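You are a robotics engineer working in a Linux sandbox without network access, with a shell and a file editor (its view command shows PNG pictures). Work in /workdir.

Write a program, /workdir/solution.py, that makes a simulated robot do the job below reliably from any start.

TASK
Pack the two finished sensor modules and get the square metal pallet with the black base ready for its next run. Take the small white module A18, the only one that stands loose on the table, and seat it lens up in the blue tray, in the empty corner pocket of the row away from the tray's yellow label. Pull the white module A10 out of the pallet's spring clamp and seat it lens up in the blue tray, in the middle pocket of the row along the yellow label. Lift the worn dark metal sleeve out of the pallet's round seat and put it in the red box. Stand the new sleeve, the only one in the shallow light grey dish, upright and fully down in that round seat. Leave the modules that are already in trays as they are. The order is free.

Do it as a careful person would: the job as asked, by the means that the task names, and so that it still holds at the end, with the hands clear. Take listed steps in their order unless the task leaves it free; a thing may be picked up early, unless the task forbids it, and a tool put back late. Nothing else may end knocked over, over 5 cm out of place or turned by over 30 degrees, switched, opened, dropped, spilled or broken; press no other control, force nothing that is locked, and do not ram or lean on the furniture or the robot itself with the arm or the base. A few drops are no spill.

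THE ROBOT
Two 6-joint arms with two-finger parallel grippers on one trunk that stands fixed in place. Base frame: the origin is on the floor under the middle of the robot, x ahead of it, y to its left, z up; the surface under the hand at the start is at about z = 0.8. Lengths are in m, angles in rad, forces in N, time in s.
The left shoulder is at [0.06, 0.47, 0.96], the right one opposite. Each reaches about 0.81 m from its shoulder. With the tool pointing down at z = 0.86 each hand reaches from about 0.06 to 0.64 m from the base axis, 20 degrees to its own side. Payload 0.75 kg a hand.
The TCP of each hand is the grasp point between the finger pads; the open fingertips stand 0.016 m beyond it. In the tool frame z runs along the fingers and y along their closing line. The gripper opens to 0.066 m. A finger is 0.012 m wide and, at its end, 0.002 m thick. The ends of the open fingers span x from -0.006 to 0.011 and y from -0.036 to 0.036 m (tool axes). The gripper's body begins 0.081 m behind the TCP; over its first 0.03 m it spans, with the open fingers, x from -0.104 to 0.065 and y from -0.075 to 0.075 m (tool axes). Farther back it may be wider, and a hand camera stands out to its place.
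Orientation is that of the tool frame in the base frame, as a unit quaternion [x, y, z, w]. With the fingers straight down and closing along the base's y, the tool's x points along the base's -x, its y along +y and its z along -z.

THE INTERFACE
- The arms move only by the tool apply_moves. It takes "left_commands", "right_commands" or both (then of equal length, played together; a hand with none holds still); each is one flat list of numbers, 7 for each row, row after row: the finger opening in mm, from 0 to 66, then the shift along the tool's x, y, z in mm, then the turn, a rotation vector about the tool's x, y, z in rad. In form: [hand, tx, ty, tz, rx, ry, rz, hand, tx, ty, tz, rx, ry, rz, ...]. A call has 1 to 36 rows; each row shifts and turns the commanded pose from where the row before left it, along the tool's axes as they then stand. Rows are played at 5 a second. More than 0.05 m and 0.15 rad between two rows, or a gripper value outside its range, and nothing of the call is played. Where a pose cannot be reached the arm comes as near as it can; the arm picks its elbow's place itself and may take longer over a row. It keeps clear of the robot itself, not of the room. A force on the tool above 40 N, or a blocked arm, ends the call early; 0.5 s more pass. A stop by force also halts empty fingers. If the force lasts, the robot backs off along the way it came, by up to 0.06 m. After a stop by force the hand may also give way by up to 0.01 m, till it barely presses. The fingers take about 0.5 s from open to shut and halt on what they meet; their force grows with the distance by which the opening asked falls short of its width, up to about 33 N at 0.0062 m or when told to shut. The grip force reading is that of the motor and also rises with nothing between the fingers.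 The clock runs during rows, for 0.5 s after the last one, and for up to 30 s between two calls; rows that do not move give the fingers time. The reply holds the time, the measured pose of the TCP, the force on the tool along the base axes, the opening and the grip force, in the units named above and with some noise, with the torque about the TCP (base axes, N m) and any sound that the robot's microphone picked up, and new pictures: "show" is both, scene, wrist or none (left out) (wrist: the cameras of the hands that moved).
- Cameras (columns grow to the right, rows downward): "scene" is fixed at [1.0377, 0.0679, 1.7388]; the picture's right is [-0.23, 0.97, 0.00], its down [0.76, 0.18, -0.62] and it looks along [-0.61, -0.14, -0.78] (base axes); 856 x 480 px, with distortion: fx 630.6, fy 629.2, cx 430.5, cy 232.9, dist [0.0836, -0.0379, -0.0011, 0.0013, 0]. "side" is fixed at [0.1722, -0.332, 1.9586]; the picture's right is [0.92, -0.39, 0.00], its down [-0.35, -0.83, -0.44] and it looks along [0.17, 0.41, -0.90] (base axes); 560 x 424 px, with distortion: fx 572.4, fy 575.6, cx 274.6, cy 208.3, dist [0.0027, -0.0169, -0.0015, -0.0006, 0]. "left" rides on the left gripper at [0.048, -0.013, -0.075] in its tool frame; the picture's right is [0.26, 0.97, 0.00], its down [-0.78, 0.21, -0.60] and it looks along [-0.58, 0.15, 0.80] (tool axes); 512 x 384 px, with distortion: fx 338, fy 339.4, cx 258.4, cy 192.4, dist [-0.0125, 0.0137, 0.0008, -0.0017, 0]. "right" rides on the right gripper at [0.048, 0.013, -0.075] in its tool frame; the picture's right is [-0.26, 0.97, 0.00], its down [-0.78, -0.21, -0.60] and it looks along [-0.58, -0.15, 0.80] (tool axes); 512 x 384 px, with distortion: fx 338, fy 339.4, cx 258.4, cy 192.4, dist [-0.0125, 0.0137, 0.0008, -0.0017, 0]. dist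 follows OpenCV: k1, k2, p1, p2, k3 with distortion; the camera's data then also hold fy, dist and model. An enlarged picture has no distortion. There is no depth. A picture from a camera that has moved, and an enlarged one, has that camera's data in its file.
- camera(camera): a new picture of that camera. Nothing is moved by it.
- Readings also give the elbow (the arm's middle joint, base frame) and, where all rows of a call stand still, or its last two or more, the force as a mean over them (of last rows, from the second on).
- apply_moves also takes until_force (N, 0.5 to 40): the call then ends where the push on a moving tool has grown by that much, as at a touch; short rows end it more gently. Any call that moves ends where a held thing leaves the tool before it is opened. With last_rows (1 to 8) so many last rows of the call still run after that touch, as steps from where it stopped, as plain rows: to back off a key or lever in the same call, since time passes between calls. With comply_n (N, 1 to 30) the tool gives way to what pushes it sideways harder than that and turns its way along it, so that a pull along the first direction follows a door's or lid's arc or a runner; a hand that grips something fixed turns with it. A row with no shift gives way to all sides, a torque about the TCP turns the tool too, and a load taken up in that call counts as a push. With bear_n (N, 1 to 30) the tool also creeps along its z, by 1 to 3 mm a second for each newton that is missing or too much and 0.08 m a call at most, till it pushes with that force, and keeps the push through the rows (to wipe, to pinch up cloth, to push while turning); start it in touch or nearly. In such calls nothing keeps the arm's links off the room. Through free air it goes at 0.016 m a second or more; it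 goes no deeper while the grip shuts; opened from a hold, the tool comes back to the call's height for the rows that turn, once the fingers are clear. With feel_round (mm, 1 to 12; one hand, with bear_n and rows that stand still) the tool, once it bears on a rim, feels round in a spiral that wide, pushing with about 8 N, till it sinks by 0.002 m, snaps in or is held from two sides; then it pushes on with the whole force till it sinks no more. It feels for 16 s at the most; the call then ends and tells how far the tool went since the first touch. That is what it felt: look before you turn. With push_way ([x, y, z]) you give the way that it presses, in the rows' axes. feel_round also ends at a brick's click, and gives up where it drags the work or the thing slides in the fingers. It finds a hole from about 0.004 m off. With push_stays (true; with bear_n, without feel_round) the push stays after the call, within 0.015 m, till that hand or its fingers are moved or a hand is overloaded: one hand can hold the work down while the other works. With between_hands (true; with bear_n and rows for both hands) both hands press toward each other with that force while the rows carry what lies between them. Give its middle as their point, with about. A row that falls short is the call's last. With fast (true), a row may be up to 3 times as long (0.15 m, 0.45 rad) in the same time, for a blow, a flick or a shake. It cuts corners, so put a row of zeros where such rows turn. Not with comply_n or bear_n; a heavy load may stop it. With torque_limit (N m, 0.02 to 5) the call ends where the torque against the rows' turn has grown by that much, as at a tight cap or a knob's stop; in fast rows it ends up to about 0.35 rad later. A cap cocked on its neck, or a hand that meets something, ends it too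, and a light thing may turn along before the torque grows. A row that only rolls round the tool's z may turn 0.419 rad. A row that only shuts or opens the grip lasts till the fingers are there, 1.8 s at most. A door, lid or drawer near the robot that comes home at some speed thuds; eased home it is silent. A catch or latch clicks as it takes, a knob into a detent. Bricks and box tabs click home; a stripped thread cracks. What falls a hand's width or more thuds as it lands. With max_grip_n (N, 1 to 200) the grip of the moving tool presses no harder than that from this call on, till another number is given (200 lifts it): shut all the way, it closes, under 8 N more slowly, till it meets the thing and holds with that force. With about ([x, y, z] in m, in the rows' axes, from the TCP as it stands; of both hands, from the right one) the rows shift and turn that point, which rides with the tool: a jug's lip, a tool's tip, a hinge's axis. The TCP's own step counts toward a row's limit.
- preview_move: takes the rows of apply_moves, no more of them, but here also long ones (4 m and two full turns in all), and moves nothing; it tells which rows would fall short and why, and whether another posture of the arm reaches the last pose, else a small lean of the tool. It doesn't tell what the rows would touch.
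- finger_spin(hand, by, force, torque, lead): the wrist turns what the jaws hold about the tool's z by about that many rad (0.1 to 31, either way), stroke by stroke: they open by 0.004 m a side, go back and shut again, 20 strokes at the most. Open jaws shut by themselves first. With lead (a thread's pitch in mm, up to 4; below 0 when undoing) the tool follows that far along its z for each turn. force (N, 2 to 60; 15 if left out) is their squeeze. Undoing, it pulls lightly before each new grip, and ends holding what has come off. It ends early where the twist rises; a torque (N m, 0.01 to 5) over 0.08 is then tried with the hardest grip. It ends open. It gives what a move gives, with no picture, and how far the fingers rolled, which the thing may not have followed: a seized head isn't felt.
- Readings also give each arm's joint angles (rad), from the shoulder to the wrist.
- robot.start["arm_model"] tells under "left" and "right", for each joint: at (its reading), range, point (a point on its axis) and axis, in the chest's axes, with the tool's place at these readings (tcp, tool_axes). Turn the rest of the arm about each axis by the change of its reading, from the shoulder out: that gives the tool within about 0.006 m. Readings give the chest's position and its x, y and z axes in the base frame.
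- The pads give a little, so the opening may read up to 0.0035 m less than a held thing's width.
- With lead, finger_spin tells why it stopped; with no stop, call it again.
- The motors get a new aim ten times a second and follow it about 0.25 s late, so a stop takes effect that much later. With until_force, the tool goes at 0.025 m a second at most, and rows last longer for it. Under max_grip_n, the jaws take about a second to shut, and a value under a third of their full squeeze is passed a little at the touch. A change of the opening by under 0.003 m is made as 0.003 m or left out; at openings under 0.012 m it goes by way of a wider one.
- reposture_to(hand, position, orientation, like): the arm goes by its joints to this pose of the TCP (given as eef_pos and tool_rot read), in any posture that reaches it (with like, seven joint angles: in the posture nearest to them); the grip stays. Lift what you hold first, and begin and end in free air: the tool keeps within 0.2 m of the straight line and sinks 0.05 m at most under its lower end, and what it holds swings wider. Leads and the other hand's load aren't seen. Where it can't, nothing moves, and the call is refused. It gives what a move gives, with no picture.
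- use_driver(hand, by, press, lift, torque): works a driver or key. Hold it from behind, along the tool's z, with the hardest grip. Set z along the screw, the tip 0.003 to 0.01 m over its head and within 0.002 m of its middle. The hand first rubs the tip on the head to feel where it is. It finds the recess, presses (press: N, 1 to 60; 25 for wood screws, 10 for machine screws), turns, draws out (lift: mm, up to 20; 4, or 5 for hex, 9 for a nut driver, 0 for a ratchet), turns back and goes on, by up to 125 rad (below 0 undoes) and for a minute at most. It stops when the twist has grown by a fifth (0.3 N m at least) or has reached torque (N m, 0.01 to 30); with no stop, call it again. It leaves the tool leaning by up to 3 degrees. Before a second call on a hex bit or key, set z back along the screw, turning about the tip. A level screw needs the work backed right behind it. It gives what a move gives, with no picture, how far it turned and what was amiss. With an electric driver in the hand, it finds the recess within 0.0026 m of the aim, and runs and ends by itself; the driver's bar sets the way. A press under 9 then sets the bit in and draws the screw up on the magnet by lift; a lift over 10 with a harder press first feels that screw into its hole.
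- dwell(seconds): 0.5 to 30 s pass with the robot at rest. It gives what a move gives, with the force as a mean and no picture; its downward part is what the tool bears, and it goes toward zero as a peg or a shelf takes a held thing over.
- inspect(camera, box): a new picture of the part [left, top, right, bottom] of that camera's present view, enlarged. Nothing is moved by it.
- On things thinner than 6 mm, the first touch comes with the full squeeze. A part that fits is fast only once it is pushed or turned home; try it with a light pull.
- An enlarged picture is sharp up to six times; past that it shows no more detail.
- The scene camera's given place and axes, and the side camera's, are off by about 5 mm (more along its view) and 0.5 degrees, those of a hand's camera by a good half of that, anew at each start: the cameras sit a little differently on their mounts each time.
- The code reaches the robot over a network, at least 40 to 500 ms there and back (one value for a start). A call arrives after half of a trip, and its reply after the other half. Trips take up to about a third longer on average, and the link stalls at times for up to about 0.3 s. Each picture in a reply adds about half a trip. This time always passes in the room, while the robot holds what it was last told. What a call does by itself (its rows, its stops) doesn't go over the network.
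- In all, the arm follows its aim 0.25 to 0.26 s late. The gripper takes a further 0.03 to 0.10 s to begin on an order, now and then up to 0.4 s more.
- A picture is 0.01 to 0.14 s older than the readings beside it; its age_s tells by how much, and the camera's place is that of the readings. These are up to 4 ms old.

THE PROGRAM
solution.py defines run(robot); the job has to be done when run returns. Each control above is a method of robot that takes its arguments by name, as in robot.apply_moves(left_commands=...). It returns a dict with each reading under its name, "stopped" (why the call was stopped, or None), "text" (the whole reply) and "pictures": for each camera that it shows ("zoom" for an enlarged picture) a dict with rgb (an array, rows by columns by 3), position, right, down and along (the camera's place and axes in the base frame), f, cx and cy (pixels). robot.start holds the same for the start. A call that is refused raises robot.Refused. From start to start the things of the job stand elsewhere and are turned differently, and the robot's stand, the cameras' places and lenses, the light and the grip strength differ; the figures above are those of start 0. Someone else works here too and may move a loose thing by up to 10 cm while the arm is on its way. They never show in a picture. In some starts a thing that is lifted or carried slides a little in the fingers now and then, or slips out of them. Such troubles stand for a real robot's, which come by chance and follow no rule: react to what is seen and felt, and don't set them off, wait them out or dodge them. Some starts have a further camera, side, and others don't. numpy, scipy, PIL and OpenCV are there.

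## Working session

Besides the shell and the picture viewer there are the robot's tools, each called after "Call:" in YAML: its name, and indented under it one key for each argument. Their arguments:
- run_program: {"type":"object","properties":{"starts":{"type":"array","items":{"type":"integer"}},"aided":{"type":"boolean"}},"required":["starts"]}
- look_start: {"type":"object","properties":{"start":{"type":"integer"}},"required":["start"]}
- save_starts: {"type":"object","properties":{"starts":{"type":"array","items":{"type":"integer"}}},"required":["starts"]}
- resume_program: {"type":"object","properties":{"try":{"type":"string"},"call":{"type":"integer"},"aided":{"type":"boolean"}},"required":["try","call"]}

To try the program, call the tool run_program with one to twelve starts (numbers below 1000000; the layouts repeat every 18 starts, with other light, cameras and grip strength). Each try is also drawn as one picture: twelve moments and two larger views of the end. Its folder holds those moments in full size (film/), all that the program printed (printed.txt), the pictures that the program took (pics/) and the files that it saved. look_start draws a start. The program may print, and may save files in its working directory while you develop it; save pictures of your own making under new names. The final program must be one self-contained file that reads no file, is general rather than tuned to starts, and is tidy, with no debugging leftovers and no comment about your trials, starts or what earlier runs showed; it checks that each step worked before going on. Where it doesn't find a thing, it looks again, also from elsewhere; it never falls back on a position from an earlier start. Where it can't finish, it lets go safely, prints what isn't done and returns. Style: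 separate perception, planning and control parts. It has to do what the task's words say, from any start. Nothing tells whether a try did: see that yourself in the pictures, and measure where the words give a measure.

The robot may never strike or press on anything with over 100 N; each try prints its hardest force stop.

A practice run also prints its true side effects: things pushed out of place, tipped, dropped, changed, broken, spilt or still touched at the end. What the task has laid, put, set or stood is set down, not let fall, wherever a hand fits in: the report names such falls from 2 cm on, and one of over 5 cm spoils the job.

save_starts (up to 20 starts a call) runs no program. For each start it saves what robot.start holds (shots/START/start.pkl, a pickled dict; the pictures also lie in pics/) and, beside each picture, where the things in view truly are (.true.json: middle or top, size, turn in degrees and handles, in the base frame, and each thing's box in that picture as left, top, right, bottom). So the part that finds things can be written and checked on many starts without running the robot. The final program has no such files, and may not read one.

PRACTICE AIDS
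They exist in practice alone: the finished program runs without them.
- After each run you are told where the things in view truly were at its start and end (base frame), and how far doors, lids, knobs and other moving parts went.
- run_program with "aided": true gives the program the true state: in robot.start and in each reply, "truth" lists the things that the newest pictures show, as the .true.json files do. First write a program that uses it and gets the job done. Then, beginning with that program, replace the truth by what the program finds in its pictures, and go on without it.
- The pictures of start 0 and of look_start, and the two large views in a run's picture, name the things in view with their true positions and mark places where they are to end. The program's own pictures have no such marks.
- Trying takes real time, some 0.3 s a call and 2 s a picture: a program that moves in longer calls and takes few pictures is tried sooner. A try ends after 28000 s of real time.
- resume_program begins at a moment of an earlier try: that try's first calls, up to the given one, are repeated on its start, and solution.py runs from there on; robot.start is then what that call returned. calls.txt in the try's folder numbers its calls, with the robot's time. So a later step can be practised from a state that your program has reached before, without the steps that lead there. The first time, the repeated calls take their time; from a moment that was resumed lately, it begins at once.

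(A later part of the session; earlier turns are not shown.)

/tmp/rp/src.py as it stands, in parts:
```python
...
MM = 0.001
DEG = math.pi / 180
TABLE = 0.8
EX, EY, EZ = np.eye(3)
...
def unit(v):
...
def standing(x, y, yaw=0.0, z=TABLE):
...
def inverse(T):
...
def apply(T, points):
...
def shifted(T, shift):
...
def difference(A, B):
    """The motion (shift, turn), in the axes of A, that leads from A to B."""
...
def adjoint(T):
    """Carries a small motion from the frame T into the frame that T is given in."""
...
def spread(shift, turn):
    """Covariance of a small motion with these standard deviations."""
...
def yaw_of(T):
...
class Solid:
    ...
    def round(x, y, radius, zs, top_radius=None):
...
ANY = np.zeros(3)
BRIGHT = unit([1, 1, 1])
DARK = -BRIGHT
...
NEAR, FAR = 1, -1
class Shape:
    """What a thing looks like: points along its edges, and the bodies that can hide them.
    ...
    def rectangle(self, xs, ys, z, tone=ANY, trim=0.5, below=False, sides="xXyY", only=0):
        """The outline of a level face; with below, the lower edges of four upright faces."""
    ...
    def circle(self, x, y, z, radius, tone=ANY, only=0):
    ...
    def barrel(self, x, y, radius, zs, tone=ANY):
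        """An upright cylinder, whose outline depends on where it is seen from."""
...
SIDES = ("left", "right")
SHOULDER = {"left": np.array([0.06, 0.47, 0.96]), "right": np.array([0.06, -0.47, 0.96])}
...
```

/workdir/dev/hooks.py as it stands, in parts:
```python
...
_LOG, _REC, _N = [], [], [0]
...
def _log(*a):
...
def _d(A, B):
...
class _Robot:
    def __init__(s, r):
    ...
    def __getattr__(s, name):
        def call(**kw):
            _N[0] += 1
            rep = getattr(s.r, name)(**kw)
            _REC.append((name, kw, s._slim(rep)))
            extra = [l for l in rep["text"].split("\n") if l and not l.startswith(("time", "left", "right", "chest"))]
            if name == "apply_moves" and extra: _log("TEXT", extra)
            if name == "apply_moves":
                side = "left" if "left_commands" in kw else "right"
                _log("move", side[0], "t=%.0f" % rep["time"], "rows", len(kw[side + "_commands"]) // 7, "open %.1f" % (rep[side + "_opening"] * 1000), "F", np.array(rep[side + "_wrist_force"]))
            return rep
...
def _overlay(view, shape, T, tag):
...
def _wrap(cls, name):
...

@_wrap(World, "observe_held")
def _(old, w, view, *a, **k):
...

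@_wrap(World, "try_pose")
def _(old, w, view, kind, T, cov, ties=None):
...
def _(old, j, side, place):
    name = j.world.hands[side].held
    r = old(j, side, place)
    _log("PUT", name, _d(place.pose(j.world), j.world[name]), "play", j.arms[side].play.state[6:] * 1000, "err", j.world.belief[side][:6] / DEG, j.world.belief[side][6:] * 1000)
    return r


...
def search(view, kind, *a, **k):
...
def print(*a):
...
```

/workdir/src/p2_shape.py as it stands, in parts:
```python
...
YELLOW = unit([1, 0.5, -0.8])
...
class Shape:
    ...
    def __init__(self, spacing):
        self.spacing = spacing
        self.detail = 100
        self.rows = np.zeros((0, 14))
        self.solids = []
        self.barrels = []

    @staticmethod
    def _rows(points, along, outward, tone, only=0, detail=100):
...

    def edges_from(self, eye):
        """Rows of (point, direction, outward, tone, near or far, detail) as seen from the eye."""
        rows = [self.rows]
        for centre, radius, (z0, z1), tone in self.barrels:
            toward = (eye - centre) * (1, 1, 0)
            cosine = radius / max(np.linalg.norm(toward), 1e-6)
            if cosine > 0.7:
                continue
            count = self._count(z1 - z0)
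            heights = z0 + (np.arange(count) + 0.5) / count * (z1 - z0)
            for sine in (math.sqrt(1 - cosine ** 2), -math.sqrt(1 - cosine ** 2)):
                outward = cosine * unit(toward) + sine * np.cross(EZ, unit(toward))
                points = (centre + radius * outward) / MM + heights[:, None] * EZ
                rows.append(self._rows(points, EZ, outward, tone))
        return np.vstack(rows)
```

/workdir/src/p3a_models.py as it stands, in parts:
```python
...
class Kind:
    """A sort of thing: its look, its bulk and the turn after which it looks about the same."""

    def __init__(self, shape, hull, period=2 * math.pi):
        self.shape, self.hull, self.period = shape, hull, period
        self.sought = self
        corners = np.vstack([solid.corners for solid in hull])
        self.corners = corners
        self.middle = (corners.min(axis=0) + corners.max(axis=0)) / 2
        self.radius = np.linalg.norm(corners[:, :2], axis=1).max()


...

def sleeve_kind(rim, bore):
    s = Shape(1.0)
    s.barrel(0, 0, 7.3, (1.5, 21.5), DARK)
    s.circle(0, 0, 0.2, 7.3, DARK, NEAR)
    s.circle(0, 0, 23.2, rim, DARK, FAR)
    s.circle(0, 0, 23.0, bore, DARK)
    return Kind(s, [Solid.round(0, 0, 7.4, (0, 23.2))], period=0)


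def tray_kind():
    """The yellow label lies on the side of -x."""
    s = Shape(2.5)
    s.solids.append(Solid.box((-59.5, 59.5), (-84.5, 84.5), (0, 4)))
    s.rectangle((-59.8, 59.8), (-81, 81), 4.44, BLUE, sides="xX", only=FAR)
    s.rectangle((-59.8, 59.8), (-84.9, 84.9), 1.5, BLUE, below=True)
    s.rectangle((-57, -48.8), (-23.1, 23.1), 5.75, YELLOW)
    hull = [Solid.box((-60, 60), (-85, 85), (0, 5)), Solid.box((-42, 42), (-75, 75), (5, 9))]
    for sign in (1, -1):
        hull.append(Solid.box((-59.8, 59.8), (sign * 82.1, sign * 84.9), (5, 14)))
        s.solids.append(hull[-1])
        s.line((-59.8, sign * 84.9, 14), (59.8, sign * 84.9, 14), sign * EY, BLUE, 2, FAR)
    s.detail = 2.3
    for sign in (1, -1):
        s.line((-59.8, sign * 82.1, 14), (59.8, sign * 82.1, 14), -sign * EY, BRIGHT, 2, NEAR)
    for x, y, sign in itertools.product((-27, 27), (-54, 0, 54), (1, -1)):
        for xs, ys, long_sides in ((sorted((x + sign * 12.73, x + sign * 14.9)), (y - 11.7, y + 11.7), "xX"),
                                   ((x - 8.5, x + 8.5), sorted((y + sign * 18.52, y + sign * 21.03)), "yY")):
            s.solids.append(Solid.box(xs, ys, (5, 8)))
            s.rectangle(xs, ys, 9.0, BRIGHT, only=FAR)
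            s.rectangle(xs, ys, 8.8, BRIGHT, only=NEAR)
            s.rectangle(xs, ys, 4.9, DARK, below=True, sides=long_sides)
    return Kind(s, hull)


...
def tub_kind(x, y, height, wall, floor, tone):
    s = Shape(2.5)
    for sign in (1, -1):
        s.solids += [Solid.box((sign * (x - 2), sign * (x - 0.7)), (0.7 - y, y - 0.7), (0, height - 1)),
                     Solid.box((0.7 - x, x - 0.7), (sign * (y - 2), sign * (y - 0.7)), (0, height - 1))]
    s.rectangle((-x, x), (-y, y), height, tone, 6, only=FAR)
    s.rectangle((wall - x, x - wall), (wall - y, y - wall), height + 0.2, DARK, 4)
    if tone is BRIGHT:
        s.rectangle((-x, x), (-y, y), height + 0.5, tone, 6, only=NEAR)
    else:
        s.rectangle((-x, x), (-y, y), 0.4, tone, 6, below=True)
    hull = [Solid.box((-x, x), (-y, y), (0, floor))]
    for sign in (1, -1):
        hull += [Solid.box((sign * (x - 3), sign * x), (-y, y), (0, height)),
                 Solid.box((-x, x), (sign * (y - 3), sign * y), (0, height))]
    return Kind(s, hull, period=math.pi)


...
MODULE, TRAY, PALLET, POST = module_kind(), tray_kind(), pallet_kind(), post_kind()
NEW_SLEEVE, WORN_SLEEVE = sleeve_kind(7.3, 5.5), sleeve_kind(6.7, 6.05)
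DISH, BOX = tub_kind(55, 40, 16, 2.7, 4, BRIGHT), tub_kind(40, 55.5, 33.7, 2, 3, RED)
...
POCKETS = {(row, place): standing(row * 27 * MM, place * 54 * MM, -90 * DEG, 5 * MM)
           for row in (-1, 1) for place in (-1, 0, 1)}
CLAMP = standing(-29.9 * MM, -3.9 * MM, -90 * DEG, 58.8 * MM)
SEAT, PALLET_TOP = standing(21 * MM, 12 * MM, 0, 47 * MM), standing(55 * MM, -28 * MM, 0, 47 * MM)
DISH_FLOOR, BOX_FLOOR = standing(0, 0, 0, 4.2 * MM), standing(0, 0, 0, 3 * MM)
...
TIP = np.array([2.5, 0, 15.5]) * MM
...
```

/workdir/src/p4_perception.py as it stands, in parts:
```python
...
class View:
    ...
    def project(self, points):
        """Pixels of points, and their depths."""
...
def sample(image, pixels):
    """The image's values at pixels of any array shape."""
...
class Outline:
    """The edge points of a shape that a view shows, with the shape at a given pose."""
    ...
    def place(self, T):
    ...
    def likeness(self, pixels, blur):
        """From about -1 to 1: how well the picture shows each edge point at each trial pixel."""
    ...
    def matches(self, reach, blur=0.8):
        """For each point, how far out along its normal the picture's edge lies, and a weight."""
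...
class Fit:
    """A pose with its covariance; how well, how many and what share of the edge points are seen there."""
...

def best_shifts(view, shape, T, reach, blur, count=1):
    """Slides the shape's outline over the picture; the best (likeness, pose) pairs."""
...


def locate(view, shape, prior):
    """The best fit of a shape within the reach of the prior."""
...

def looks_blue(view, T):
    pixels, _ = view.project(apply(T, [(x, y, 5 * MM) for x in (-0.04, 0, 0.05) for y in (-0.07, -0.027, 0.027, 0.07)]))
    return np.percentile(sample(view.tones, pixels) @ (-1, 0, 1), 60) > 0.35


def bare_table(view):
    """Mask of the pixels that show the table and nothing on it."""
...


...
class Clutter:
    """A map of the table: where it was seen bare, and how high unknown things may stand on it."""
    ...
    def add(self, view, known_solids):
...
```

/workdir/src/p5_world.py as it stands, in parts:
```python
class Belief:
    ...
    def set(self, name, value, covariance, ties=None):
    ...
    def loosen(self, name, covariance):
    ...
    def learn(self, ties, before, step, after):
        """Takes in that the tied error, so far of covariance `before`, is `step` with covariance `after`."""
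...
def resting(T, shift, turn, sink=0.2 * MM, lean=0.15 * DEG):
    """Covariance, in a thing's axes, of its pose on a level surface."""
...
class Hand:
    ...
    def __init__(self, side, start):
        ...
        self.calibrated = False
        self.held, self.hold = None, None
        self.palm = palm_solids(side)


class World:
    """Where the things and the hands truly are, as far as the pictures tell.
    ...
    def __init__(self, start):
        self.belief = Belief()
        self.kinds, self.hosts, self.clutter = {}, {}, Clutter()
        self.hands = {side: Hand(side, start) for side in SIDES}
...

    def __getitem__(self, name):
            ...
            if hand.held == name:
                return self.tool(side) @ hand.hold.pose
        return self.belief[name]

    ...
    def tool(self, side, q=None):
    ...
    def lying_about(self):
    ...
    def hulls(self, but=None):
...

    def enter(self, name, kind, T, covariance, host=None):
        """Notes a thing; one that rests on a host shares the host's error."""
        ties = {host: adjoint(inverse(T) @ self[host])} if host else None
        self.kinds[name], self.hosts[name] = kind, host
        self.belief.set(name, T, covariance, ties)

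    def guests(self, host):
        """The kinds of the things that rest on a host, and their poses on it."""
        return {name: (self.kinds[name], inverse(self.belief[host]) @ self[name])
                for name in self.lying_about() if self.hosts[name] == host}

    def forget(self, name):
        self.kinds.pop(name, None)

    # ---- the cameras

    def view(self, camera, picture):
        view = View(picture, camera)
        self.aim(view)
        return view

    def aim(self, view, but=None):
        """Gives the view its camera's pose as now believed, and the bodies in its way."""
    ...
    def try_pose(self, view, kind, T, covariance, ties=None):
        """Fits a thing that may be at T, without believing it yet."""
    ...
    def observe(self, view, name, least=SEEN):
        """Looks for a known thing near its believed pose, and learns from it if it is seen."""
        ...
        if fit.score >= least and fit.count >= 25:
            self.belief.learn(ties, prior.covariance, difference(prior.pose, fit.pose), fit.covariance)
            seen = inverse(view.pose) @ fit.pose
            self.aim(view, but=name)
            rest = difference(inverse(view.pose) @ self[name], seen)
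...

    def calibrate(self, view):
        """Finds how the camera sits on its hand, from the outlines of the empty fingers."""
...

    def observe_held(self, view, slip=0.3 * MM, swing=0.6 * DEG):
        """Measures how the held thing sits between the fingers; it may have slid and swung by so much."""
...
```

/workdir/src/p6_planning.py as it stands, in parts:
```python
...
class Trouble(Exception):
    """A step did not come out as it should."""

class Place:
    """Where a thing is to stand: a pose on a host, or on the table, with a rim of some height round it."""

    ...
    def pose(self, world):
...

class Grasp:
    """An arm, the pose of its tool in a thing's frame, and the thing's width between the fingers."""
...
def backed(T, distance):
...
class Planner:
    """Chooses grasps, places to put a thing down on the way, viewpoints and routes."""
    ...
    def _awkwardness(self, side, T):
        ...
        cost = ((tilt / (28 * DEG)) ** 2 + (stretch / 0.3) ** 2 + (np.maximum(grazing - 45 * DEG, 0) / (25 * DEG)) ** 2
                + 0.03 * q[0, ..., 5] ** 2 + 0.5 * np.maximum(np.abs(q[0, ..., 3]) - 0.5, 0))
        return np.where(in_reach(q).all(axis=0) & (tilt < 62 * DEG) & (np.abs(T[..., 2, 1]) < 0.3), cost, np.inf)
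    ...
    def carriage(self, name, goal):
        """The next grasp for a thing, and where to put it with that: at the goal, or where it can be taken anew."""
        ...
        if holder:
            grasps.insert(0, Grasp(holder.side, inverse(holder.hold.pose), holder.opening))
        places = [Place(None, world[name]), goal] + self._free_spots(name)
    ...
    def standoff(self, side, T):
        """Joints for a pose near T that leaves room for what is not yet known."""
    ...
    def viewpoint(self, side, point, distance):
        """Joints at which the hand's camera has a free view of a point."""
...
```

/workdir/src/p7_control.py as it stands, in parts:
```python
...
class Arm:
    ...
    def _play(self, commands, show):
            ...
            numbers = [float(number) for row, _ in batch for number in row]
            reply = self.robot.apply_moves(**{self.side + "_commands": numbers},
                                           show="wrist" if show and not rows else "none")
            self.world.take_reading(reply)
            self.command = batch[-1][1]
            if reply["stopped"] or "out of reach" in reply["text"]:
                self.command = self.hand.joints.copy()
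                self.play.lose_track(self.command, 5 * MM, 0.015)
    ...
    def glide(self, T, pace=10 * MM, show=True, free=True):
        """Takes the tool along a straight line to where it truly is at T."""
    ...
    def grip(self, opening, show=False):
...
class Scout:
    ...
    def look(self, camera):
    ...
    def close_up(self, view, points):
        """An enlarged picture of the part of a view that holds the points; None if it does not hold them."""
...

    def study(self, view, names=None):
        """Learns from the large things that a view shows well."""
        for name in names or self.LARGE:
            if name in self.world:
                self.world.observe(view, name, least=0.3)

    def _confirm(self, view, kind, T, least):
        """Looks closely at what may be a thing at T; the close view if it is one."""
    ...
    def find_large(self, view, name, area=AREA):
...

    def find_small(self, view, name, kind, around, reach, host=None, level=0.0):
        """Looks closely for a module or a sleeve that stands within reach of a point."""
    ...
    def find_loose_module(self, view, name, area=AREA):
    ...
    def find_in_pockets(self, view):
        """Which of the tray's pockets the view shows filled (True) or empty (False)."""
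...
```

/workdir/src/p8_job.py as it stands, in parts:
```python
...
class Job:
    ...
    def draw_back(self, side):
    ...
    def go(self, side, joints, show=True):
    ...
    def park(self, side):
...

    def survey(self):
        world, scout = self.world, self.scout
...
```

```bash
cd /workdir; python3 - <<'E'
import re
def sub(f,a,b,n=1):
    s=open(f).read(); assert s.count(a)>=1,(f,a); open(f,'w').write(s.replace(a,b) if n==0 else s.replace(a,b,n))
f='src/p3a_models.py'
sub(f,'''def sleeve_kind(rim, bore):
    s = Shape(1.0)
    s.barrel(0, 0, 7.3, (1.5, 21.5), DARK)
    s.circle(0, 0, 0.2, 7.3, DARK, NEAR)
    s.circle(0, 0, 23.2, rim, DARK, FAR)
    s.circle(0, 0, 23.0, bore, DARK)
''','''def sleeve_kind(bore):
    s = Shape(1.0)
    s.barrel(0, 0, 7.3, (1.5, 21.5))
    s.circle(0, 0, 0.2, 7.3, ANY, NEAR)
    s.circle(0, 0, 23.0, bore, DARK)
    if bore < 6:
        s.circle(0, 0, 23.2, 7.3, ANY, FAR)
''')
sub(f,'sleeve_kind(7.3, 5.5), sleeve_kind(6.7, 6.05)','sleeve_kind(5.5), sleeve_kind(6.05)')
sub(f,'''    s.rectangle((wall - x, x - wall), (wall - y, y - wall), height + 0.2, DARK, 4)
    if tone is BRIGHT:
        s.rectangle((-x, x), (-y, y), height + 0.5, tone, 6, only=NEAR)
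    else:
        s.rectangle((-x, x), (-y, y), 0.4, tone, 6, below=True)
''','''    if tone is BRIGHT:
        s.rectangle((-x, x), (-y, y), height + 0.5, tone, 6, only=NEAR)
    else:
        s.rectangle((-x, x), (-y, y), 0.4, tone, 6, below=True)
    s.detail = wall
    s.rectangle((wall - x, x - wall), (wall - y, y - wall), height + 0.2, DARK, 4)
''')
f='src/p4_perception.py'
sub(f,'''def best_shifts(''','''def as_seen(view, shape, T):
    """The edges of a shape at T that the view shows clearly, each put exactly where it is shown."""
    outline = Outline(view, shape, T)
    for reach in (1.2, 0.7, 0.5):
        offsets, _ = outline.matches(reach)
        shifts = outline.normals * (offsets * outline.depth / view.focal[0])[:, None]
        outline.rows[:, :3] += shifts @ view.pose[:3, :2].T @ T[:3, :3]
        outline.place(T)
    seen = Shape(shape.spacing)
    seen.rows = outline.rows[outline.likeness(outline.pixels[:, None], 1.0)[:, 0] > 0.3]
    seen.rows[:, 12] = 0
    return seen


def best_shifts(''')
sub(f,'''def looks_blue(view, T):
    pixels, _ = view.project(apply(T, [(x, y, 5 * MM) for x in (-0.04, 0, 0.05) for y in (-0.07, -0.027, 0.027, 0.07)]))
    return np.percentile(sample(view.tones, pixels) @ (-1, 0, 1), 60) > 0.35
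''','''def has_colour(view, kind, T):
    """Whether the view shows the thing's colour where its floor would be."""
    if kind.colour is None:
        return True
    grid = np.array(list(itertools.product(np.linspace(-0.7, 0.7, 5), repeat=2)))
    pixels, _ = view.project(apply(T, np.c_[grid * kind.corners[:, :2].max(axis=0), np.full(len(grid), 5 * MM)]))
    return np.percentile(sample(view.tones, pixels) @ kind.colour, 65) > 0.35
''')
f='src/p3a_models.py'
sub(f,'''    def __init__(self, shape, hull, period=2 * math.pi):
        self.shape, self.hull, self.period = shape, hull, period''','''    def __init__(self, shape, hull, period=2 * math.pi, colour=None):
        self.shape, self.hull, self.period, self.colour = shape, hull, period, colour''')
sub(f,'''            s.rectangle(xs, ys, 4.9, DARK, below=True, sides=long_sides)
    return Kind(s, hull)''','''            s.rectangle(xs, ys, 4.9, DARK, below=True, sides=long_sides)
    return Kind(s, hull, colour=(-1, 0, 1))''')
sub(f,"return Kind(s, hull, period=math.pi)","return Kind(s, hull, math.pi, None if tone is BRIGHT else (1, -1, 0))")

f='src/p5_world.py'
sub(f,'''        self.held, self.hold = None, None
''','''        self.held, self.hold, self.sight = None, None, None
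''')
sub(f,"return self.tool(side) @ hand.hold.pose\n","return self.tool(side) @ hand.hold\n")
sub(f,'''            self.belief.learn(ties, prior.covariance, difference(prior.pose, fit.pose), fit.covariance)
            seen = inverse(view.pose) @ fit.pose
''','''            if not self.kinds[name].period:
                fit.pose = fit.pose @ standing(0, 0, -difference(prior.pose, fit.pose)[5], 0)
            self.belief.learn(ties, prior.covariance, difference(prior.pose, fit.pose), fit.covariance)
            seen = inverse(view.pose) @ fit.pose
''')
s=open(f).read()
i=s.index('    def observe_held(')
s=s[:i]+'''    def take_hold(self, view, name):
        """Notes that the hand has closed on a thing, and how that looks from its camera."""
        hand = self.hands[view.camera]
        self.aim(view, but=name)
        hand.sight = as_seen(view, self.kinds[name].shape, self[name])
        hand.held, hand.hold = name, inverse(self.tool(hand.side)) @ self[name]

    def observe_held(self, view):
        """Follows the held thing if it has slid or swung between the fingers; the fit that is believed."""
        hand = self.hands[view.camera]
        self.aim(view, but=hand.held)
        A = adjoint(inverse(hand.hold) @ pose(TIP))
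        still, slid = (locate(view, hand.sight, Fit(self[hand.held], A @ spread(shift, turn) @ A.T)) for shift, turn in (
            (0.15 * MM, 0.3 * DEG), (np.array([3, 0.3, 3]) * MM, np.array([1, 8, 1]) * DEG)))
        if slid.evidence < max(still.evidence + 0.15, 0.3) or still.evidence > 0.5:
            return still
        hand.hold = inverse(self.tool(hand.side)) @ slid.pose
        return slid
'''
open(f,'w').write(s)
f='src/p6_planning.py'
sub(f,'hand.hold.pose','hand.hold',0)
sub(f,'holder.hold.pose','holder.hold',0)
sub(f,'''                + 0.03 * q[0, ..., 5] ** 2 + 0.5''','''                + 0.02 * q[0, ..., 5] ** 2 + 0.02 * (q[0, ..., 5] - self.world.hands[side].joints[5]) ** 2 + 0.5''')
E
grep -n "looks_blue\|hold\.pose\|hold\.score" src/*.py dev/hooks.py
```

```text
src/p7_control.py:168:            if fit.evidence > 0.12 and (name != "tray" or looks_blue(view, T)):
src/p8_job.py:98:        if fit.score < 0.85 * hand.hold.score or not hand.hold.score:
src/p8_job.py:109:            return lambda: shifted(place.pose(world), height * EZ) @ inverse(hand.hold.pose)
src/p8_job.py:119:        foot = hand.hold.pose[:3, 3]
dev/hooks.py:74:    _log("  held", h.held, "sc %.2f n %d sh %.2f" % (fit.score, fit.count, fit.share), "inn", _d(h.hold.pose, fit.pose))
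```

```bash
cd /workdir; cat > dev/ed.py <<'E'
def sub(f,a,b,n=1):
    f='/workdir/src/'+f if not f.startswith(('/','dev')) else f
    s=open(f).read(); assert s.count(a)>=1,(f,a); assert n==0 or s.count(a)==1,('many',f,a); open(f,'w').write(s.replace(a,b))
def span(f,a,b,new):
    "replace from the start of a up to (not including) b; b None = to the end"
    f='/workdir/src/'+f if not f.startswith(('/','dev')) else f
    s=open(f).read(); i=s.index(a); j=len(s) if b is None else s.index(b,i+1); open(f,'w').write(s[:i]+new+s[j:])
E
python3 - <<'E'
import sys; sys.path.insert(0,'dev')
from ed import *
f='p3a_models.py'
sub(f,'period=2 * math.pi, colour=None):\n        self.shape, self.hull, self.period, self.colour = shape, hull, period, colour','period=2 * math.pi):\n        self.shape, self.hull, self.period = shape, hull, period')
sub(f,"return Kind(s, hull, colour=(-1, 0, 1))","return Kind(s, hull)")
sub(f,"return Kind(s, hull, math.pi, None if tone is BRIGHT else (1, -1, 0))","return Kind(s, hull, period=math.pi)")
sub(f,'''    s.rectangle((-57, -48.8), (-23.1, 23.1), 5.75, YELLOW)
''','''    s.rectangle((-57, -48.8), (-23.1, 23.1), 5.75, YELLOW)
    s.paint((-40, 50), (-70, 70), 5, (-1, 0, 1))
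    s.paint((-55, -51), (-21, 21), 5.75, (0.5, 0.5, -1))
''')
sub(f,'''        s.rectangle((-x, x), (-y, y), 0.4, tone, 6, below=True)
''','''        s.rectangle((-x, x), (-y, y), 0.4, tone, 6, below=True)
        s.paint((-30, 30), (-40, 40), height / 2, (1, -1, 0))
''')
f='p2_shape.py'
sub(f,'''        self.barrels = []
''','''        self.barrels = []
        self.patches = []
''')
sub(f,'''    def edges_from(''','''    def paint(self, xs, ys, z, hue):
        """A level patch whose colour (log RGB) leans well toward a hue."""
        grid = itertools.product(np.linspace(*xs, 4), np.linspace(*ys, 8), [z])
        self.patches.append((np.array(list(grid)) * MM, hue))

    def edges_from(''')
span('p4_perception.py','def has_colour','def bare_table','''def has_colours(view, shape, T):
    return all(np.percentile(sample(view.tones, view.project(apply(T, points))[0]) @ hue, 65) > 0.3
               for points, hue in shape.patches)


''')
f='p5_world.py'
sub(f,'''self.kinds, self.hosts, self.clutter = {}, {}, Clutter()''','''self.kinds, self.hosts, self.lost, self.clutter = {}, {}, {}, Clutter()''')
span(f,'    def enter(','    # ---- the cameras','''    def enter(self, name, kind, T, covariance, host=None):
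        """Notes a thing; one that rests on a host shares the host's error."""
        ties = {host: adjoint(inverse(T) @ self[host])} if host else None
        self.kinds[name], self.hosts[name] = kind, host
        self.belief.set(name, T, covariance, ties)
        for guest, (guest_kind, stance) in self.lost.pop(name, {}).items():
            self.enter(guest, guest_kind, T @ stance, resting(stance, 1.5 * MM, 3 * DEG), name)

    def lose(self, name):
        """Takes a thing off the map, with what rests on it; its last pose is kept."""
        self.belief.values[name] = self[name]
        guests = [guest for guest in self.lying_about() if self.hosts[guest] == name]
        self.lost[name] = {guest: (self.kinds.pop(guest), inverse(self[name]) @ self[guest]) for guest in guests}
        self.kinds.pop(name)
        for hand in self.hands.values():
            if hand.held == name:
                hand.held = self.hosts[name] = None

''')
f='p6_planning.py'
sub(f,'''class Place:''','''class Lost(Trouble):
    """A thing is not where it was."""

    def __init__(self, name):
        super().__init__(f"{name} is not where it was")
        self.name = name


class Place:''')
sub(f,'''class Grasp:''','''class Aim:
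    """Where to aim within a rim, given the offsets at which a thing did not go in."""

    def __init__(self, leeway, sight):
        line = np.linspace(-4 * MM, 4 * MM, 21)
        self.leeway, self.errors = leeway, np.array(list(itertools.product(line, line)))
        along = self.errors @ unit(sight[:2])
        self.odds = np.exp(-0.5 * (((self.errors ** 2).sum(axis=1) - 0.7 * along ** 2) / (0.7 * MM) ** 2))

    def _fits(self, offsets):
        excess = np.linalg.norm(offsets[..., None, :] + self.errors, axis=-1) - self.leeway
        return 1 / (1 + np.exp(excess / (0.2 * MM)))

    def best(self):
        return np.append(self.errors[(self._fits(self.errors) @ self.odds).argmax()], 0)

    def failed(self, offset):
        self.odds *= 1.02 - self._fits(offset[:2])


class Grasp:''')
f='p7_control.py'
sub(f,'''            reply = self.robot.apply_moves(**{self.side + "_commands": numbers},
                                           show="wrist" if show and not rows else "none")
''','''            try:
                reply = self.robot.apply_moves(**{self.side + "_commands": numbers},
                                               show="wrist" if show and not rows else "none")
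            except self.robot.Refused as refusal:
                raise Trouble(f"a move was refused ({refusal})") from refusal
''')
span(f,'    def _confirm(','    def find_small','''    def find_large(self, view, name):
        world, kind = self.world, self.LARGE[name]
        area = [(at - 0.12, at + 0.12) for at in world[name][:2, 3]] if name in world.lost else self.AREA
        world.aim(view)
        for fit in search(view, kind, *area)[:3]:
            if fit.evidence < 0.1 or not has_colours(view, kind.shape, fit.pose):
                continue
            T = standing(*fit.pose[:2, 3], yaw_of(fit.pose))
            close = self.close_up(view, apply(T, kind.sought.corners)) or view
            _, seen, _ = world.try_pose(close, kind, T, resting(T, 4 * MM, 4 * DEG))
            if seen.score > (0.16 if kind.shape.patches else 0.38) and seen.share > 0.25:
                world.enter(name, kind, T, resting(T, 0.015, 5 * DEG))
                world.observe(close, name, least=0.1)
                return True
        return False

''')
span('p8_job.py','    def survey(',None,'''    def vantages(self, points):
        """Views of the bench: from the cameras as they stand with the free hands parked, then from over the points."""
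        world = self.world
        free = [side for side, hand in world.hands.items() if not hand.held]
        for side in free:
            self.park(side)
        for camera in (*world.given, *SIDES):
            yield self.scout.look(camera)
        for point in points:
            for side in sorted(SIDES, key=lambda side: (side not in free, np.linalg.norm(point - SHOULDER[side]))):
                try:
                    self.park(SIDES[side == "left"])
                    view = self.go(side, self.planner.viewpoint(side, point, 0.25))
                except Trouble:
                    continue
                yield view
                break

    def find(self, view, name):
        world, scout = self.world, self.scout
        if name in scout.LARGE:
            return scout.find_large(view, name)
        if name == "new":
            return "dish" in world and scout.find_small(view, "new", NEW_SLEEVE, world["dish"][:3, 3], 0.045, "dish", DISH_FLOOR[2, 3])
        if name in ("A18", "A10"):
            area = [(at - 0.13, at + 0.13) for at in world[name][:2, 3]] if name in world.lost else scout.AREA
            return scout.find_loose_module(view, name, area)

    def seek(self, name):
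        world = self.world
        for view in self.vantages([world[name][:3, 3] * (1, 1, 0) + TABLE * EZ]):
            for other in self.scout.LARGE:
                if other in world and view.camera in world.given:
                    world.observe(view, other, least=0.3)
            if self.find(view, name):
                return
        raise Trouble(f"{name} cannot be found")

    def survey(self):
        world, scout = self.world, self.scout
        for side in SIDES:
            self.draw_back(side)
        views = []
        for view in self.vantages([]):
            if view.camera in SIDES:
                world.calibrate(view)
            scout.study(view)
            for name in scout.LARGE:
                if name not in world:
                    scout.find_large(view, name)
            if "tray" in world and len(self.filled) < len(POCKETS):
                self.filled = {**scout.find_in_pockets(view), **self.filled}
            for name in ("new", "A18"):
                if name not in world:
                    self.find(view, name)
            views.append(view)
        for name, kind, stance in (("A10", MODULE, CLAMP), ("worn", WORN_SLEEVE, SEAT)):
            world.enter(name, kind, world["pallet"] @ stance, resting(stance, 1.5 * MM, 2 * DEG), "pallet")
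        for view in views:
            world.aim(view)
            world.clutter.add(view, world.hulls())

    def check(self, view, name, shift=0.25 * MM):
        """Learns from a view of the hand's camera, which has to show the thing where it is believed."""
        world, host = self.world, self.world.hosts[name]
        host_seen = host and world.observe(view, host, least=0.3).score > World.SEEN
        world.belief.loosen(name, resting(world[name], shift, shift / world.kinds[name].radius))
        if world.observe(view, name).score < World.SEEN:
            raise Lost(name if host_seen or not host else host)

    def check_held(self, view):
        hand = self.world.hands[view.camera]
        if hand.opening < 4 * MM:
            raise Lost(hand.held)
        self.world.observe_held(view)

    def steer(self, side, wanted, point, check, slop, tries=5):
        """Moves the tool to a pose that the pictures keep correcting, till a point of it is near enough."""
        for _ in range(tries):
            check(self.arms[side].glide(wanted()))
            miss = apply(self.world.tool(side), point) - apply(wanted(), point)
            if np.linalg.norm(miss / slop) < 1:
                break
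        return miss

    def pick(self, name, grasp):
        world, side = self.world, grasp.side
        arm, hand = self.arms[side], world.hands[side]
        self.park(SIDES[side == "left"])
        arm.grip(grasp.width + Planner.SPREAD)

        def wanted(back):
            return lambda: backed(world[name] @ grasp.pose, back)

        def check(view):
            self.check(view, name)

        view = self.go(side, self.planner.standoff(side, wanted(0.085)()))
        self.scout.study(view, but=world.hosts[name])
        check(view)
        self.steer(side, wanted(Planner.BACK), TIP, check, 3 * MM)
        self.steer(side, wanted(0.018), TIP, check, 2 * MM)
        self.steer(side, wanted(0), TIP, check, 1.3 * MM, tries=4)
        view = arm.grip(0, show=True)
        if abs(hand.opening - grasp.width + 1.5 * MM) > 4 * MM:
            raise Trouble(f"the fingers did not close on {name}")
        world.belief.loosen(name, resting(world[name], MM, 2 * DEG))
        world.observe(view, name, least=0.1)
        world.take_hold(view, name)
        self.check_held(arm.glide(shifted(world.tool(side), Planner.LIFT * EZ), 6 * MM, free=False))

    def put(self, side, place):
        world, arm, hand = self.world, self.arms[side], self.world.hands[side]
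        name = hand.held

        def wanted(shift):
            return lambda: shifted(place.pose(world), shift) @ inverse(hand.hold)

        def offset():
            return world[name][:3, 3] - place.pose(world)[:3, 3]

        def check(view):
            self.check_held(view)
            if place.host:
                self.check(view, place.host)
            else:
                self.scout.study(view)

        view = self.go(side, self.planner.standoff(side, wanted((Planner.LIFT + 0.005) * EZ)()))
        self.check_held(view)
        self.scout.study(view, but=place.host)
        check(view)
        self.steer(side, wanted((place.rim + 0.012) * EZ), hand.hold[:3, 3], check, 2.5 * MM)
        aim = Aim(place.leeway, world[name][:3, 3] - view.pose[:3, 3])
        for _ in range(6):
            lateral = aim.best()
            self.steer(side, wanted(lateral + (place.rim + 0.0025) * EZ), hand.hold[:3, 3], check,
                       np.array([0.45 * place.leeway] * 2 + [2 * MM]))
            for depth in (0.5 * MM, 2.5 * MM):
                if offset()[2] > MM:
                    check(arm.glide(wanted(lateral - depth * EZ)(), 3 * MM, free=False))
            if offset()[2] < 1.6 * MM:
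                break
            aim.failed(offset())
        else:
            raise Trouble(f"{name} does not go down into its place")
        view = arm.grip(hand.opening + 9 * MM, show=True)
        world.observe_held(view)
        T = world[name]
        hand.held = None
        world.enter(name, world.kinds[name], T, spread(MM, 2 * DEG), place.host)
        self.check(arm.glide(backed(world.tool(side), Planner.BACK)), name)

    def recover(self):
        for side, hand in self.world.hands.items():
            arm = self.arms[side]
            if not hand.held and arm.opening == 0:
                arm.grip(hand.opening + 9 * MM)
            if self.world.tool(side)[2, 3] < TABLE + 0.1:
                arm.glide(shifted(self.world.tool(side), 0.04 * EZ) if hand.held else backed(self.world.tool(side), 0.05), show=False)

    def achieve(self, name, goal):
        world = self.world
        for _ in range(8):
            try:
                for lost in list(world.lost):
                    self.seek(lost)
                grasp, place = self.planner.carriage(name, goal)
                if world.hands[grasp.side].held != name:
                    self.pick(name, grasp)
                    grasp, place = self.planner.carriage(name, goal)
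                self.put(grasp.side, place)
                if place.host == goal.host and np.allclose(place.stance[:3, 3], goal.stance[:3, 3]):
                    return True
            except Trouble as trouble:
                print(trouble)
                if "cannot be found" in str(trouble):
                    world.lost.clear()
                    return False
                if isinstance(trouble, Lost):
                    world.lose(trouble.name)
                self.recover()
        return False

    def run(self):
        self.survey()
        corner = next(pocket for pocket in ((1, -1), (1, 1)) if not self.filled.get(pocket, True))
        for name, goal in (("worn", Place("box", BOX_FLOOR)),
                           ("A10", Place("tray", POCKETS[-1, 0], 4 * MM, 1.5 * MM)),
                           ("A18", Place("tray", POCKETS[corner], 4 * MM, 1.5 * MM)),
                           ("new", Place("pallet", SEAT, 4.2 * MM, 1.3 * MM))):
            if not self.achieve(name, goal):
                print("Not done:", name)
        for side in SIDES:
            self.park(side)


def run(robot):
    Job(robot).run()
''')
sub('p7_control.py','''    def study(self, view, names=None):
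        """Learns from the large things that a view shows well."""
        for name in names or self.LARGE:
            if name in self.world:''','''    def study(self, view, but=None):
        """Learns from the large things that a view shows well."""
        for name in self.LARGE:
            if name in self.world and name != but:''')
# hooks
f='dev/hooks.py'
span(f,'@_wrap(World, "observe_held")','@_wrap(World, "try_pose")','''@_wrap(World, "take_hold")
def _(old, w, view, name):
    old(w, view, name)
    h = w.hands[view.camera]
    _log("HOLD", name, "n", len(h.sight.rows), "mid", apply(h.hold, (0, 0, 0.01)) * 1000, "axis", h.hold[:3, 2] / DEG)
    _overlay(view, h.sight, w[name], "hold")


@_wrap(World, "observe_held")
def _(old, w, view):
    h = w.hands[view.camera]
    H, n = h.hold, len(_FITS)
    fit = old(w, view)
    still, slid = _FITS[-2:]
    T = w.tool(h.side) @ H
    _log("  held", h.held, "still %.2f slid %.2f" % (still.evidence, slid.evidence), _d(T, slid.pose), "SLID" if h.hold is not H else "", _truth(h.held))
    _overlay(view, h.sight, w[h.held], "held")
    return fit


_FITS, _locate = [], locate


def locate(*a):
    _FITS[:] = _FITS[-3:] + [_locate(*a)]
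    return _FITS[-1]


_IDX = {"A18": (0, 1), "A10": (2, 3), "worn": (4, 5), "new": (6, 7)}
_LAST = {}


def _truth(name):
    t = _REC[-1][2].get("truth")
    if not t or len(t) < 8 or t[7]["name"] != "round pallet seat": return ""
    a, b = (t[i] for i in _IDX[name])
    return "true %s tilt %s" % (np.round((np.array(a["centre"]) - b.get("top", b.get("centre"))) * 1000).astype(int), a["tilt"])


def _watch(rep):
    t = rep.get("truth")
    if not t or len(t) < 8 or t[7]["name"] != "round pallet seat": return
    for i, n in enumerate(("A18", "pk18", "A10", "pk10", "worn", "box", "new", "seat")):
        p = np.array(t[i].get("centre", t[i].get("top")))
        held = any(rep.get(s + "_gripper_force", 0) > 5 and np.linalg.norm(p - rep[s + "_eef_pos"]) < 0.06 for s in SIDES)
        if "left_opening" not in rep: held = _LAST.get(n, (0, 0))[1]
        if n in _LAST and not held and np.linalg.norm(p - _LAST[n][0]) > 0.0025:
            _log("TRUTH", n, "was held" if _LAST[n][1] else "moved", np.round(_LAST[n][0] * 1000).astype(int), np.round(p * 1000).astype(int), "tilt", t[i].get("tilt"), "yaw", t[i]["yaw"])
        _LAST[n] = p, held


''')
sub(f,'''            extra = [l for''','''            _watch(rep)
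            extra = [l for''')
sub(f,'''_d(place.pose(j.world), j.world[name]), "play"''','''_d(place.pose(j.world), j.world[name]), _truth(name), "play"''')
E
./build.sh dev
```

```text
(no output)
```

Call:
run_program:
  starts: [12,7,0,3]
  aided: true

```text
start 12: the program ran to its end; ended at 294 s after 94 calls; force stops 0; side effects: none; picture: runs/011_start12/film.png
truly, at the start (base frame, m): sensor module middle [0.411, 0.008, 0.814], turned 11.0 degrees; blue module tray back right pocket top [0.316, -0.124, 0.805], turned -90.0 degrees; sensor module middle [0.249, 0.126, 0.872], turned -90.0 degrees; blue module tray front middle pocket top [0.262, -0.07, 0.805], turned -90.0 degrees; worn lens sleeve middle [0.3, 0.142, 0.858], turned -90.0 degrees; red reject box middle [0.389, 0.359, 0.817], turned 4.0 degrees; lens sleeve middle [0.474, 0.185, 0.815], turned -90.0 degrees; round pallet seat top [0.3, 0.142, 0.847], turned -90.0 degrees; pressure knob middle [0.535, 0.37, 0.866], turned to 0.0 degrees (shut -90.0, open 45.0); sensor module middle [0.316, -0.016, 0.819], turned -90.0 degrees; blue module tray middle [0.289, -0.07, 0.807], turned -90.0 degrees; nest jaw middle [0.259, 0.095, 0.852], slid to 0.0004 (shut 0.0, open 0.006); air valve lever middle [0.535, 0.471, 0.865], turned to 0.0 degrees (shut 0.0, open 90.0); sleeve dish middle [0.474, 0.185, 0.808], turned -86.0 degrees; workpiece pallet middle [0.279, 0.13, 0.835], turned -90.0 degrees; hex key middle [0.579, 0.17, 0.802], turned -78.0 degrees
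truly, at the end (base frame, m): sensor module middle [0.317, -0.125, 0.819], turned -90.0 degrees; blue module tray back right pocket top [0.317, -0.124, 0.805], turned -90.0 degrees; sensor module middle [0.262, -0.07, 0.819], turned -90.0 degrees; blue module tray front middle pocket top [0.262, -0.071, 0.805], turned -90.0 degrees; worn lens sleeve middle [0.388, 0.359, 0.815], turned -54.0 degrees; red reject box middle [0.389, 0.359, 0.817], turned 4.0 degrees; lens sleeve middle [0.3, 0.142, 0.858], turned -90.0 degrees; round pallet seat top [0.3, 0.142, 0.847], turned -90.0 degrees; workpiece pallet middle [0.279, 0.13, 0.835], turned -90.0 degrees; pressure knob middle [0.535, 0.37, 0.866], turned to 0.0 degrees (shut -90.0, open 45.0); trim dial middle [0.5, -0.468, 0.849], turned to 0.0 degrees (shut -90.0, open 90.0); sensor module middle [0.478, -0.377, 0.819], turned -89.0 degrees; sensor module middle [0.477, -0.323, 0.819], turned -89.0 degrees; nest jaw middle [0.259, 0.095, 0.852], slid to -0.0 (shut 0.0, open 0.006); air valve lever middle [0.535, 0.471, 0.865], turned to 0.0 degrees (shut 0.0, open 90.0); sensor module middle [0.476, -0.269, 0.819], turned -89.0 degrees
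truly, parts that move: pressure knob turns from -90 (shut) to 45 (open) degrees: 0 at the start, 0 to 0 on the way, 0 at the end; nest jaw slides from 0 (shut) to 6 (open) mm: 0.4 at the start, -0 to 0.6 on the way, -0 at the end; air valve lever turns from 0 (shut) to 90 (open) degrees: 0 at the start, 0 to 0 on the way, 0 at the end; trim dial turns from -90 (shut) to 90 (open) degrees: 0 at the start, 0 to 0 on the way, 0 at the end; alcohol dispenser dish slides from 0 (shut) to 5 (open) mm: -0 at the start, -0 to -0 on the way, -0 at the end

start 7: the program ran to its end; ended at 242 s after 75 calls; force stops 0; side effects: none; picture: runs/011_start7/film.png
truly, at the start (base frame, m): sensor module middle [0.602, 0.033, 0.814], turned -109.0 degrees; blue module tray back right pocket top [0.522, -0.124, 0.805], turned -90.0 degrees; sensor module middle [0.455, 0.126, 0.872], turned -90.0 degrees; blue module tray front middle pocket top [0.468, -0.07, 0.805], turned -90.0 degrees; worn lens sleeve middle [0.506, 0.142, 0.858], turned -90.0 degrees; red reject box middle [0.379, 0.405, 0.817], turned 142.0 degrees; lens sleeve middle [0.68, 0.185, 0.815], turned -90.0 degrees; round pallet seat top [0.506, 0.142, 0.847], turned -90.0 degrees; nest jaw middle [0.465, 0.095, 0.852], slid to 0.0004 (shut 0.0, open 0.006); blue module tray middle [0.495, -0.07, 0.807], turned -90.0 degrees; sensor module middle [0.522, -0.016, 0.819], turned -90.0 degrees; workpiece pallet middle [0.485, 0.13, 0.835], turned -90.0 degrees; pressure knob middle [0.635, 0.37, 0.866], turned to 0.0 degrees (shut -90.0, open 45.0); air valve lever middle [0.635, 0.471, 0.865], turned to 0.0 degrees (shut 0.0, open 90.0); sleeve dish middle [0.68, 0.185, 0.808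], turned -86.0 degrees
truly, at the end (base frame, m): sensor module middle [0.602, 0.033, 0.814], turned -109.0 degrees; blue module tray back right pocket top [0.524, -0.126, 0.805], turned -89.0 degrees; sensor module middle [0.47, -0.074, 0.819], turned -88.0 degrees; blue module tray front middle pocket top [0.469, -0.073, 0.805], turned -89.0 degrees; worn lens sleeve middle [0.378, 0.405, 0.815], turned -68.0 degrees; red reject box middle [0.379, 0.405, 0.817], turned 142.0 degrees; lens sleeve middle [0.505, 0.141, 0.858], turned -90.0 degrees; round pallet seat top [0.506, 0.142, 0.847], turned -90.0 degrees; nest jaw middle [0.465, 0.095, 0.852], slid to -0.0 (shut 0.0, open 0.006); workpiece pallet middle [0.485, 0.13, 0.835], turned -90.0 degrees; trim dial middle [0.6, -0.468, 0.849], turned to 0.0 degrees (shut -90.0, open 90.0); pressure knob middle [0.635, 0.37, 0.866], turned to 0.0 degrees (shut -90.0, open 45.0)
truly, parts that move: nest jaw slides from 0 (shut) to 6 (open) mm: 0.4 at the start, -0 to 0.7 on the way, -0 at the end; pressure knob turns from -90 (shut) to 45 (open) degrees: 0 at the start, 0 to 0 on the way, 0 at the end; air valve lever turns from 0 (shut) to 90 (open) degrees: 0 at the start, 0 to 0 on the way, 0 at the end; trim dial turns from -90 (shut) to 90 (open) degrees: 0 at the start, 0 to 0 on the way, 0 at the end; alcohol dispenser dish slides from 0 (shut) to 5 (open) mm: -0 at the start, -0 to -0 on the way, -0 at the end
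no way to bring A18 to its place
no way to bring A18 to its place
no way to bring A18 to its place
no way to bring A18 to its place
no way to bring A18 to its place
no way to bring A18 to its place
no way to bring A18 to its place
no way to bring A18 to its place
Not done: A18

start 0: the program ran to its end; ended at 449 s after 142 calls; force stops 0; side effects: none; picture: runs/011_start0/film.png
truly, at the start (base frame, m): sensor module middle [0.564, -0.031, 0.814], turned 37.0 degrees; blue module tray back right pocket top [0.448, -0.124, 0.805], turned -90.0 degrees; sensor module middle [0.381, 0.126, 0.872], turned -90.0 degrees; blue module tray front middle pocket top [0.394, -0.07, 0.805], turned -90.0 degrees; worn lens sleeve middle [0.432, 0.142, 0.858], turned -90.0 degrees; red reject box middle [0.408, 0.353, 0.817], turned -44.0 degrees; lens sleeve middle [0.606, 0.185, 0.815], turned -90.0 degrees; round pallet seat top [0.432, 0.142, 0.847], turned -90.0 degrees; return button middle [0.544, -0.652, 0.855], slid to -0.0 (shut 0.0, open 0.003); feed button middle [0.544, -0.705, 0.855], slid to -0.0 (shut 0.0, open 0.003); emergency stop button middle [0.56, -0.772, 0.881], slid to 0.0 (shut 0.0, open 0.007); nest jaw middle [0.391, 0.095, 0.852], slid to 0.0004 (shut 0.0, open 0.006); test button middle [0.542, -0.555, 0.843], slid to -0.0 (shut 0.0, open 0.003); nest switch middle [0.595, -0.65, 0.861], turned to 0.0 degrees (shut 0.0, open 90.0); workpiece pallet middle [0.411, 0.13, 0.835], turned -90.0 degrees; store button middle [0.542, -0.522, 0.843], slid to -0.0 (shut 0.0, open 0.003)
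truly, at the end (base frame, m): sensor module middle [0.564, -0.031, 0.814], turned 37.0 degrees; blue module tray back right pocket top [0.448, -0.124, 0.805], turned -90.0 degrees; sensor module middle [0.381, 0.126, 0.872], turned -90.0 degrees; blue module tray front middle pocket top [0.394, -0.07, 0.805], turned -90.0 degrees; worn lens sleeve middle [0.406, 0.353, 0.815], turned -71.0 degrees; red reject box middle [0.408, 0.353, 0.817], turned -44.0 degrees; lens sleeve middle [0.432, 0.141, 0.858], turned -91.0 degrees; round pallet seat top [0.432, 0.142, 0.847], turned -90.0 degrees; workpiece pallet middle [0.411, 0.13, 0.835], turned -90.0 degrees; trim dial middle [0.55, -0.468, 0.849], turned to 0.0 degrees (shut -90.0, open 90.0); nest jaw middle [0.391, 0.095, 0.852], slid to 0.0004 (shut 0.0, open 0.006); pressure knob middle [0.585, 0.37, 0.866], turned to 0.0 degrees (shut -90.0, open 45.0); store button middle [0.542, -0.522, 0.843], slid to -0.0 (shut 0.0, open 0.003); air valve lever middle [0.585, 0.471, 0.865], turned to 0.0 degrees (shut 0.0, open 90.0); test button middle [0.542, -0.555, 0.843], slid to -0.0 (shut 0.0, open 0.003)
truly, parts that move: return button slides from 0 (shut) to 3 (open) mm: -0 at the start, -0 to -0 on the way, -0 at the end; feed button slides from 0 (shut) to 3 (open) mm: -0 at the start, -0 to -0 on the way, -0 at the end; emergency stop button slides from 0 (shut) to 7 (open) mm: 0 at the start, 0 to 0 on the way, 0 at the end; nest jaw slides from 0 (shut) to 6 (open) mm: 0.4 at the start, 0.4 to 0.4 on the way, 0.4 at the end; test button slides from 0 (shut) to 3 (open) mm: -0 at the start, -0 to -0 on the way, -0 at the end; nest switch turns from 0 (shut) to 90 (open) degrees: 0 at the start, 0 to 0 on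 the way, 0 at the end; store button slides from 0 (shut) to 3 (open) mm: -0 at the start, -0 to -0 on the way, -0 at the end; trim dial turns from -90 (shut) to 90 (open) degrees: 0 at the start, 0 to 0 on the way, 0 at the end
A10 is not where it was
A10 cannot be found
Not done: A10
A18 is not where it was
A18 is not where it was
A18 is not where it was
A18 is not where it was
A18 is not where it was
A18 is not where it was
A18 is not where it was
A18 is not where it was
Not done: A18

start 3: the program ran to its end; ended at 274 s after 82 calls; force stops 0; side effects: none; picture: runs/011_start3/film.png
truly, at the start (base frame, m): sensor module middle [0.484, -0.002, 0.814], turned 19.0 degrees; blue module tray back right pocket top [0.327, -0.124, 0.805], turned -90.0 degrees; sensor module middle [0.26, 0.126, 0.872], turned -90.0 degrees; blue module tray front middle pocket top [0.273, -0.07, 0.805], turned -90.0 degrees; worn lens sleeve middle [0.311, 0.142, 0.858], turned -90.0 degrees; red reject box middle [0.317, 0.416, 0.817], turned 7.0 degrees; lens sleeve middle [0.485, 0.185, 0.815], turned -90.0 degrees; round pallet seat top [0.311, 0.142, 0.847], turned -90.0 degrees; sensor module middle [0.327, -0.016, 0.819], turned -90.0 degrees; blue module tray middle [0.3, -0.07, 0.807], turned -90.0 degrees; nest jaw middle [0.27, 0.095, 0.852], slid to 0.0004 (shut 0.0, open 0.006); workpiece pallet middle [0.29, 0.13, 0.835], turned -90.0 degrees; pressure knob middle [0.535, 0.37, 0.866], turned to 0.0 degrees (shut -90.0, open 45.0); sleeve dish middle [0.485, 0.185, 0.808], turned -86.0 degrees; sensor module middle [0.487, -0.269, 0.819], turned -89.0 degrees; sensor module middle [0.541, -0.267, 0.819], turned -89.0 degrees
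truly, at the end (base frame, m): sensor module middle [0.327, -0.124, 0.819], turned -90.0 degrees; blue module tray back right pocket top [0.327, -0.123, 0.805], turned -90.0 degrees; sensor module middle [0.272, -0.07, 0.819], turned -90.0 degrees; blue module tray front middle pocket top [0.272, -0.069, 0.805], turned -90.0 degrees; worn lens sleeve middle [0.315, 0.416, 0.815], turned -52.0 degrees; red reject box middle [0.317, 0.416, 0.817], turned 7.0 degrees; lens sleeve middle [0.311, 0.142, 0.858], turned -83.0 degrees; round pallet seat top [0.311, 0.142, 0.847], turned -90.0 degrees; pressure knob middle [0.535, 0.37, 0.866], turned to 0.0 degrees (shut -90.0, open 45.0); trim dial middle [0.5, -0.468, 0.849], turned to 0.0 degrees (shut -90.0, open 90.0); workpiece pallet middle [0.29, 0.13, 0.835], turned -90.0 degrees; sensor module middle [0.489, -0.377, 0.819], turned -89.0 degrees; air valve lever middle [0.535, 0.471, 0.865], turned to 0.0 degrees (shut 0.0, open 90.0); sensor module middle [0.488, -0.323, 0.819], turned -89.0 degrees; store button middle [0.492, -0.522, 0.843], slid to -0.0 (shut 0.0, open 0.003); nest jaw middle [0.27, 0.095, 0.852], slid to -0.0 (shut 0.0, open 0.006)
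truly, parts that move: nest jaw slides from 0 (shut) to 6 (open) mm: 0.4 at the start, -0 to 0.6 on the way, -0 at the end; pressure knob turns from -90 (shut) to 45 (open) degrees: 0 at the start, 0 to 0 on the way, 0 at the end; trim dial turns from -90 (shut) to 90 (open) degrees: 0 at the start, 0 to 0 on the way, 0 at the end; air valve lever turns from 0 (shut) to 90 (open) degrees: 0 at the start, 0 to 0 on the way, 0 at the end; store button slides from 0 (shut) to 3 (open) mm: -0 at the start, -0 to -0 on the way, -0 at the end
new is not where it was
```

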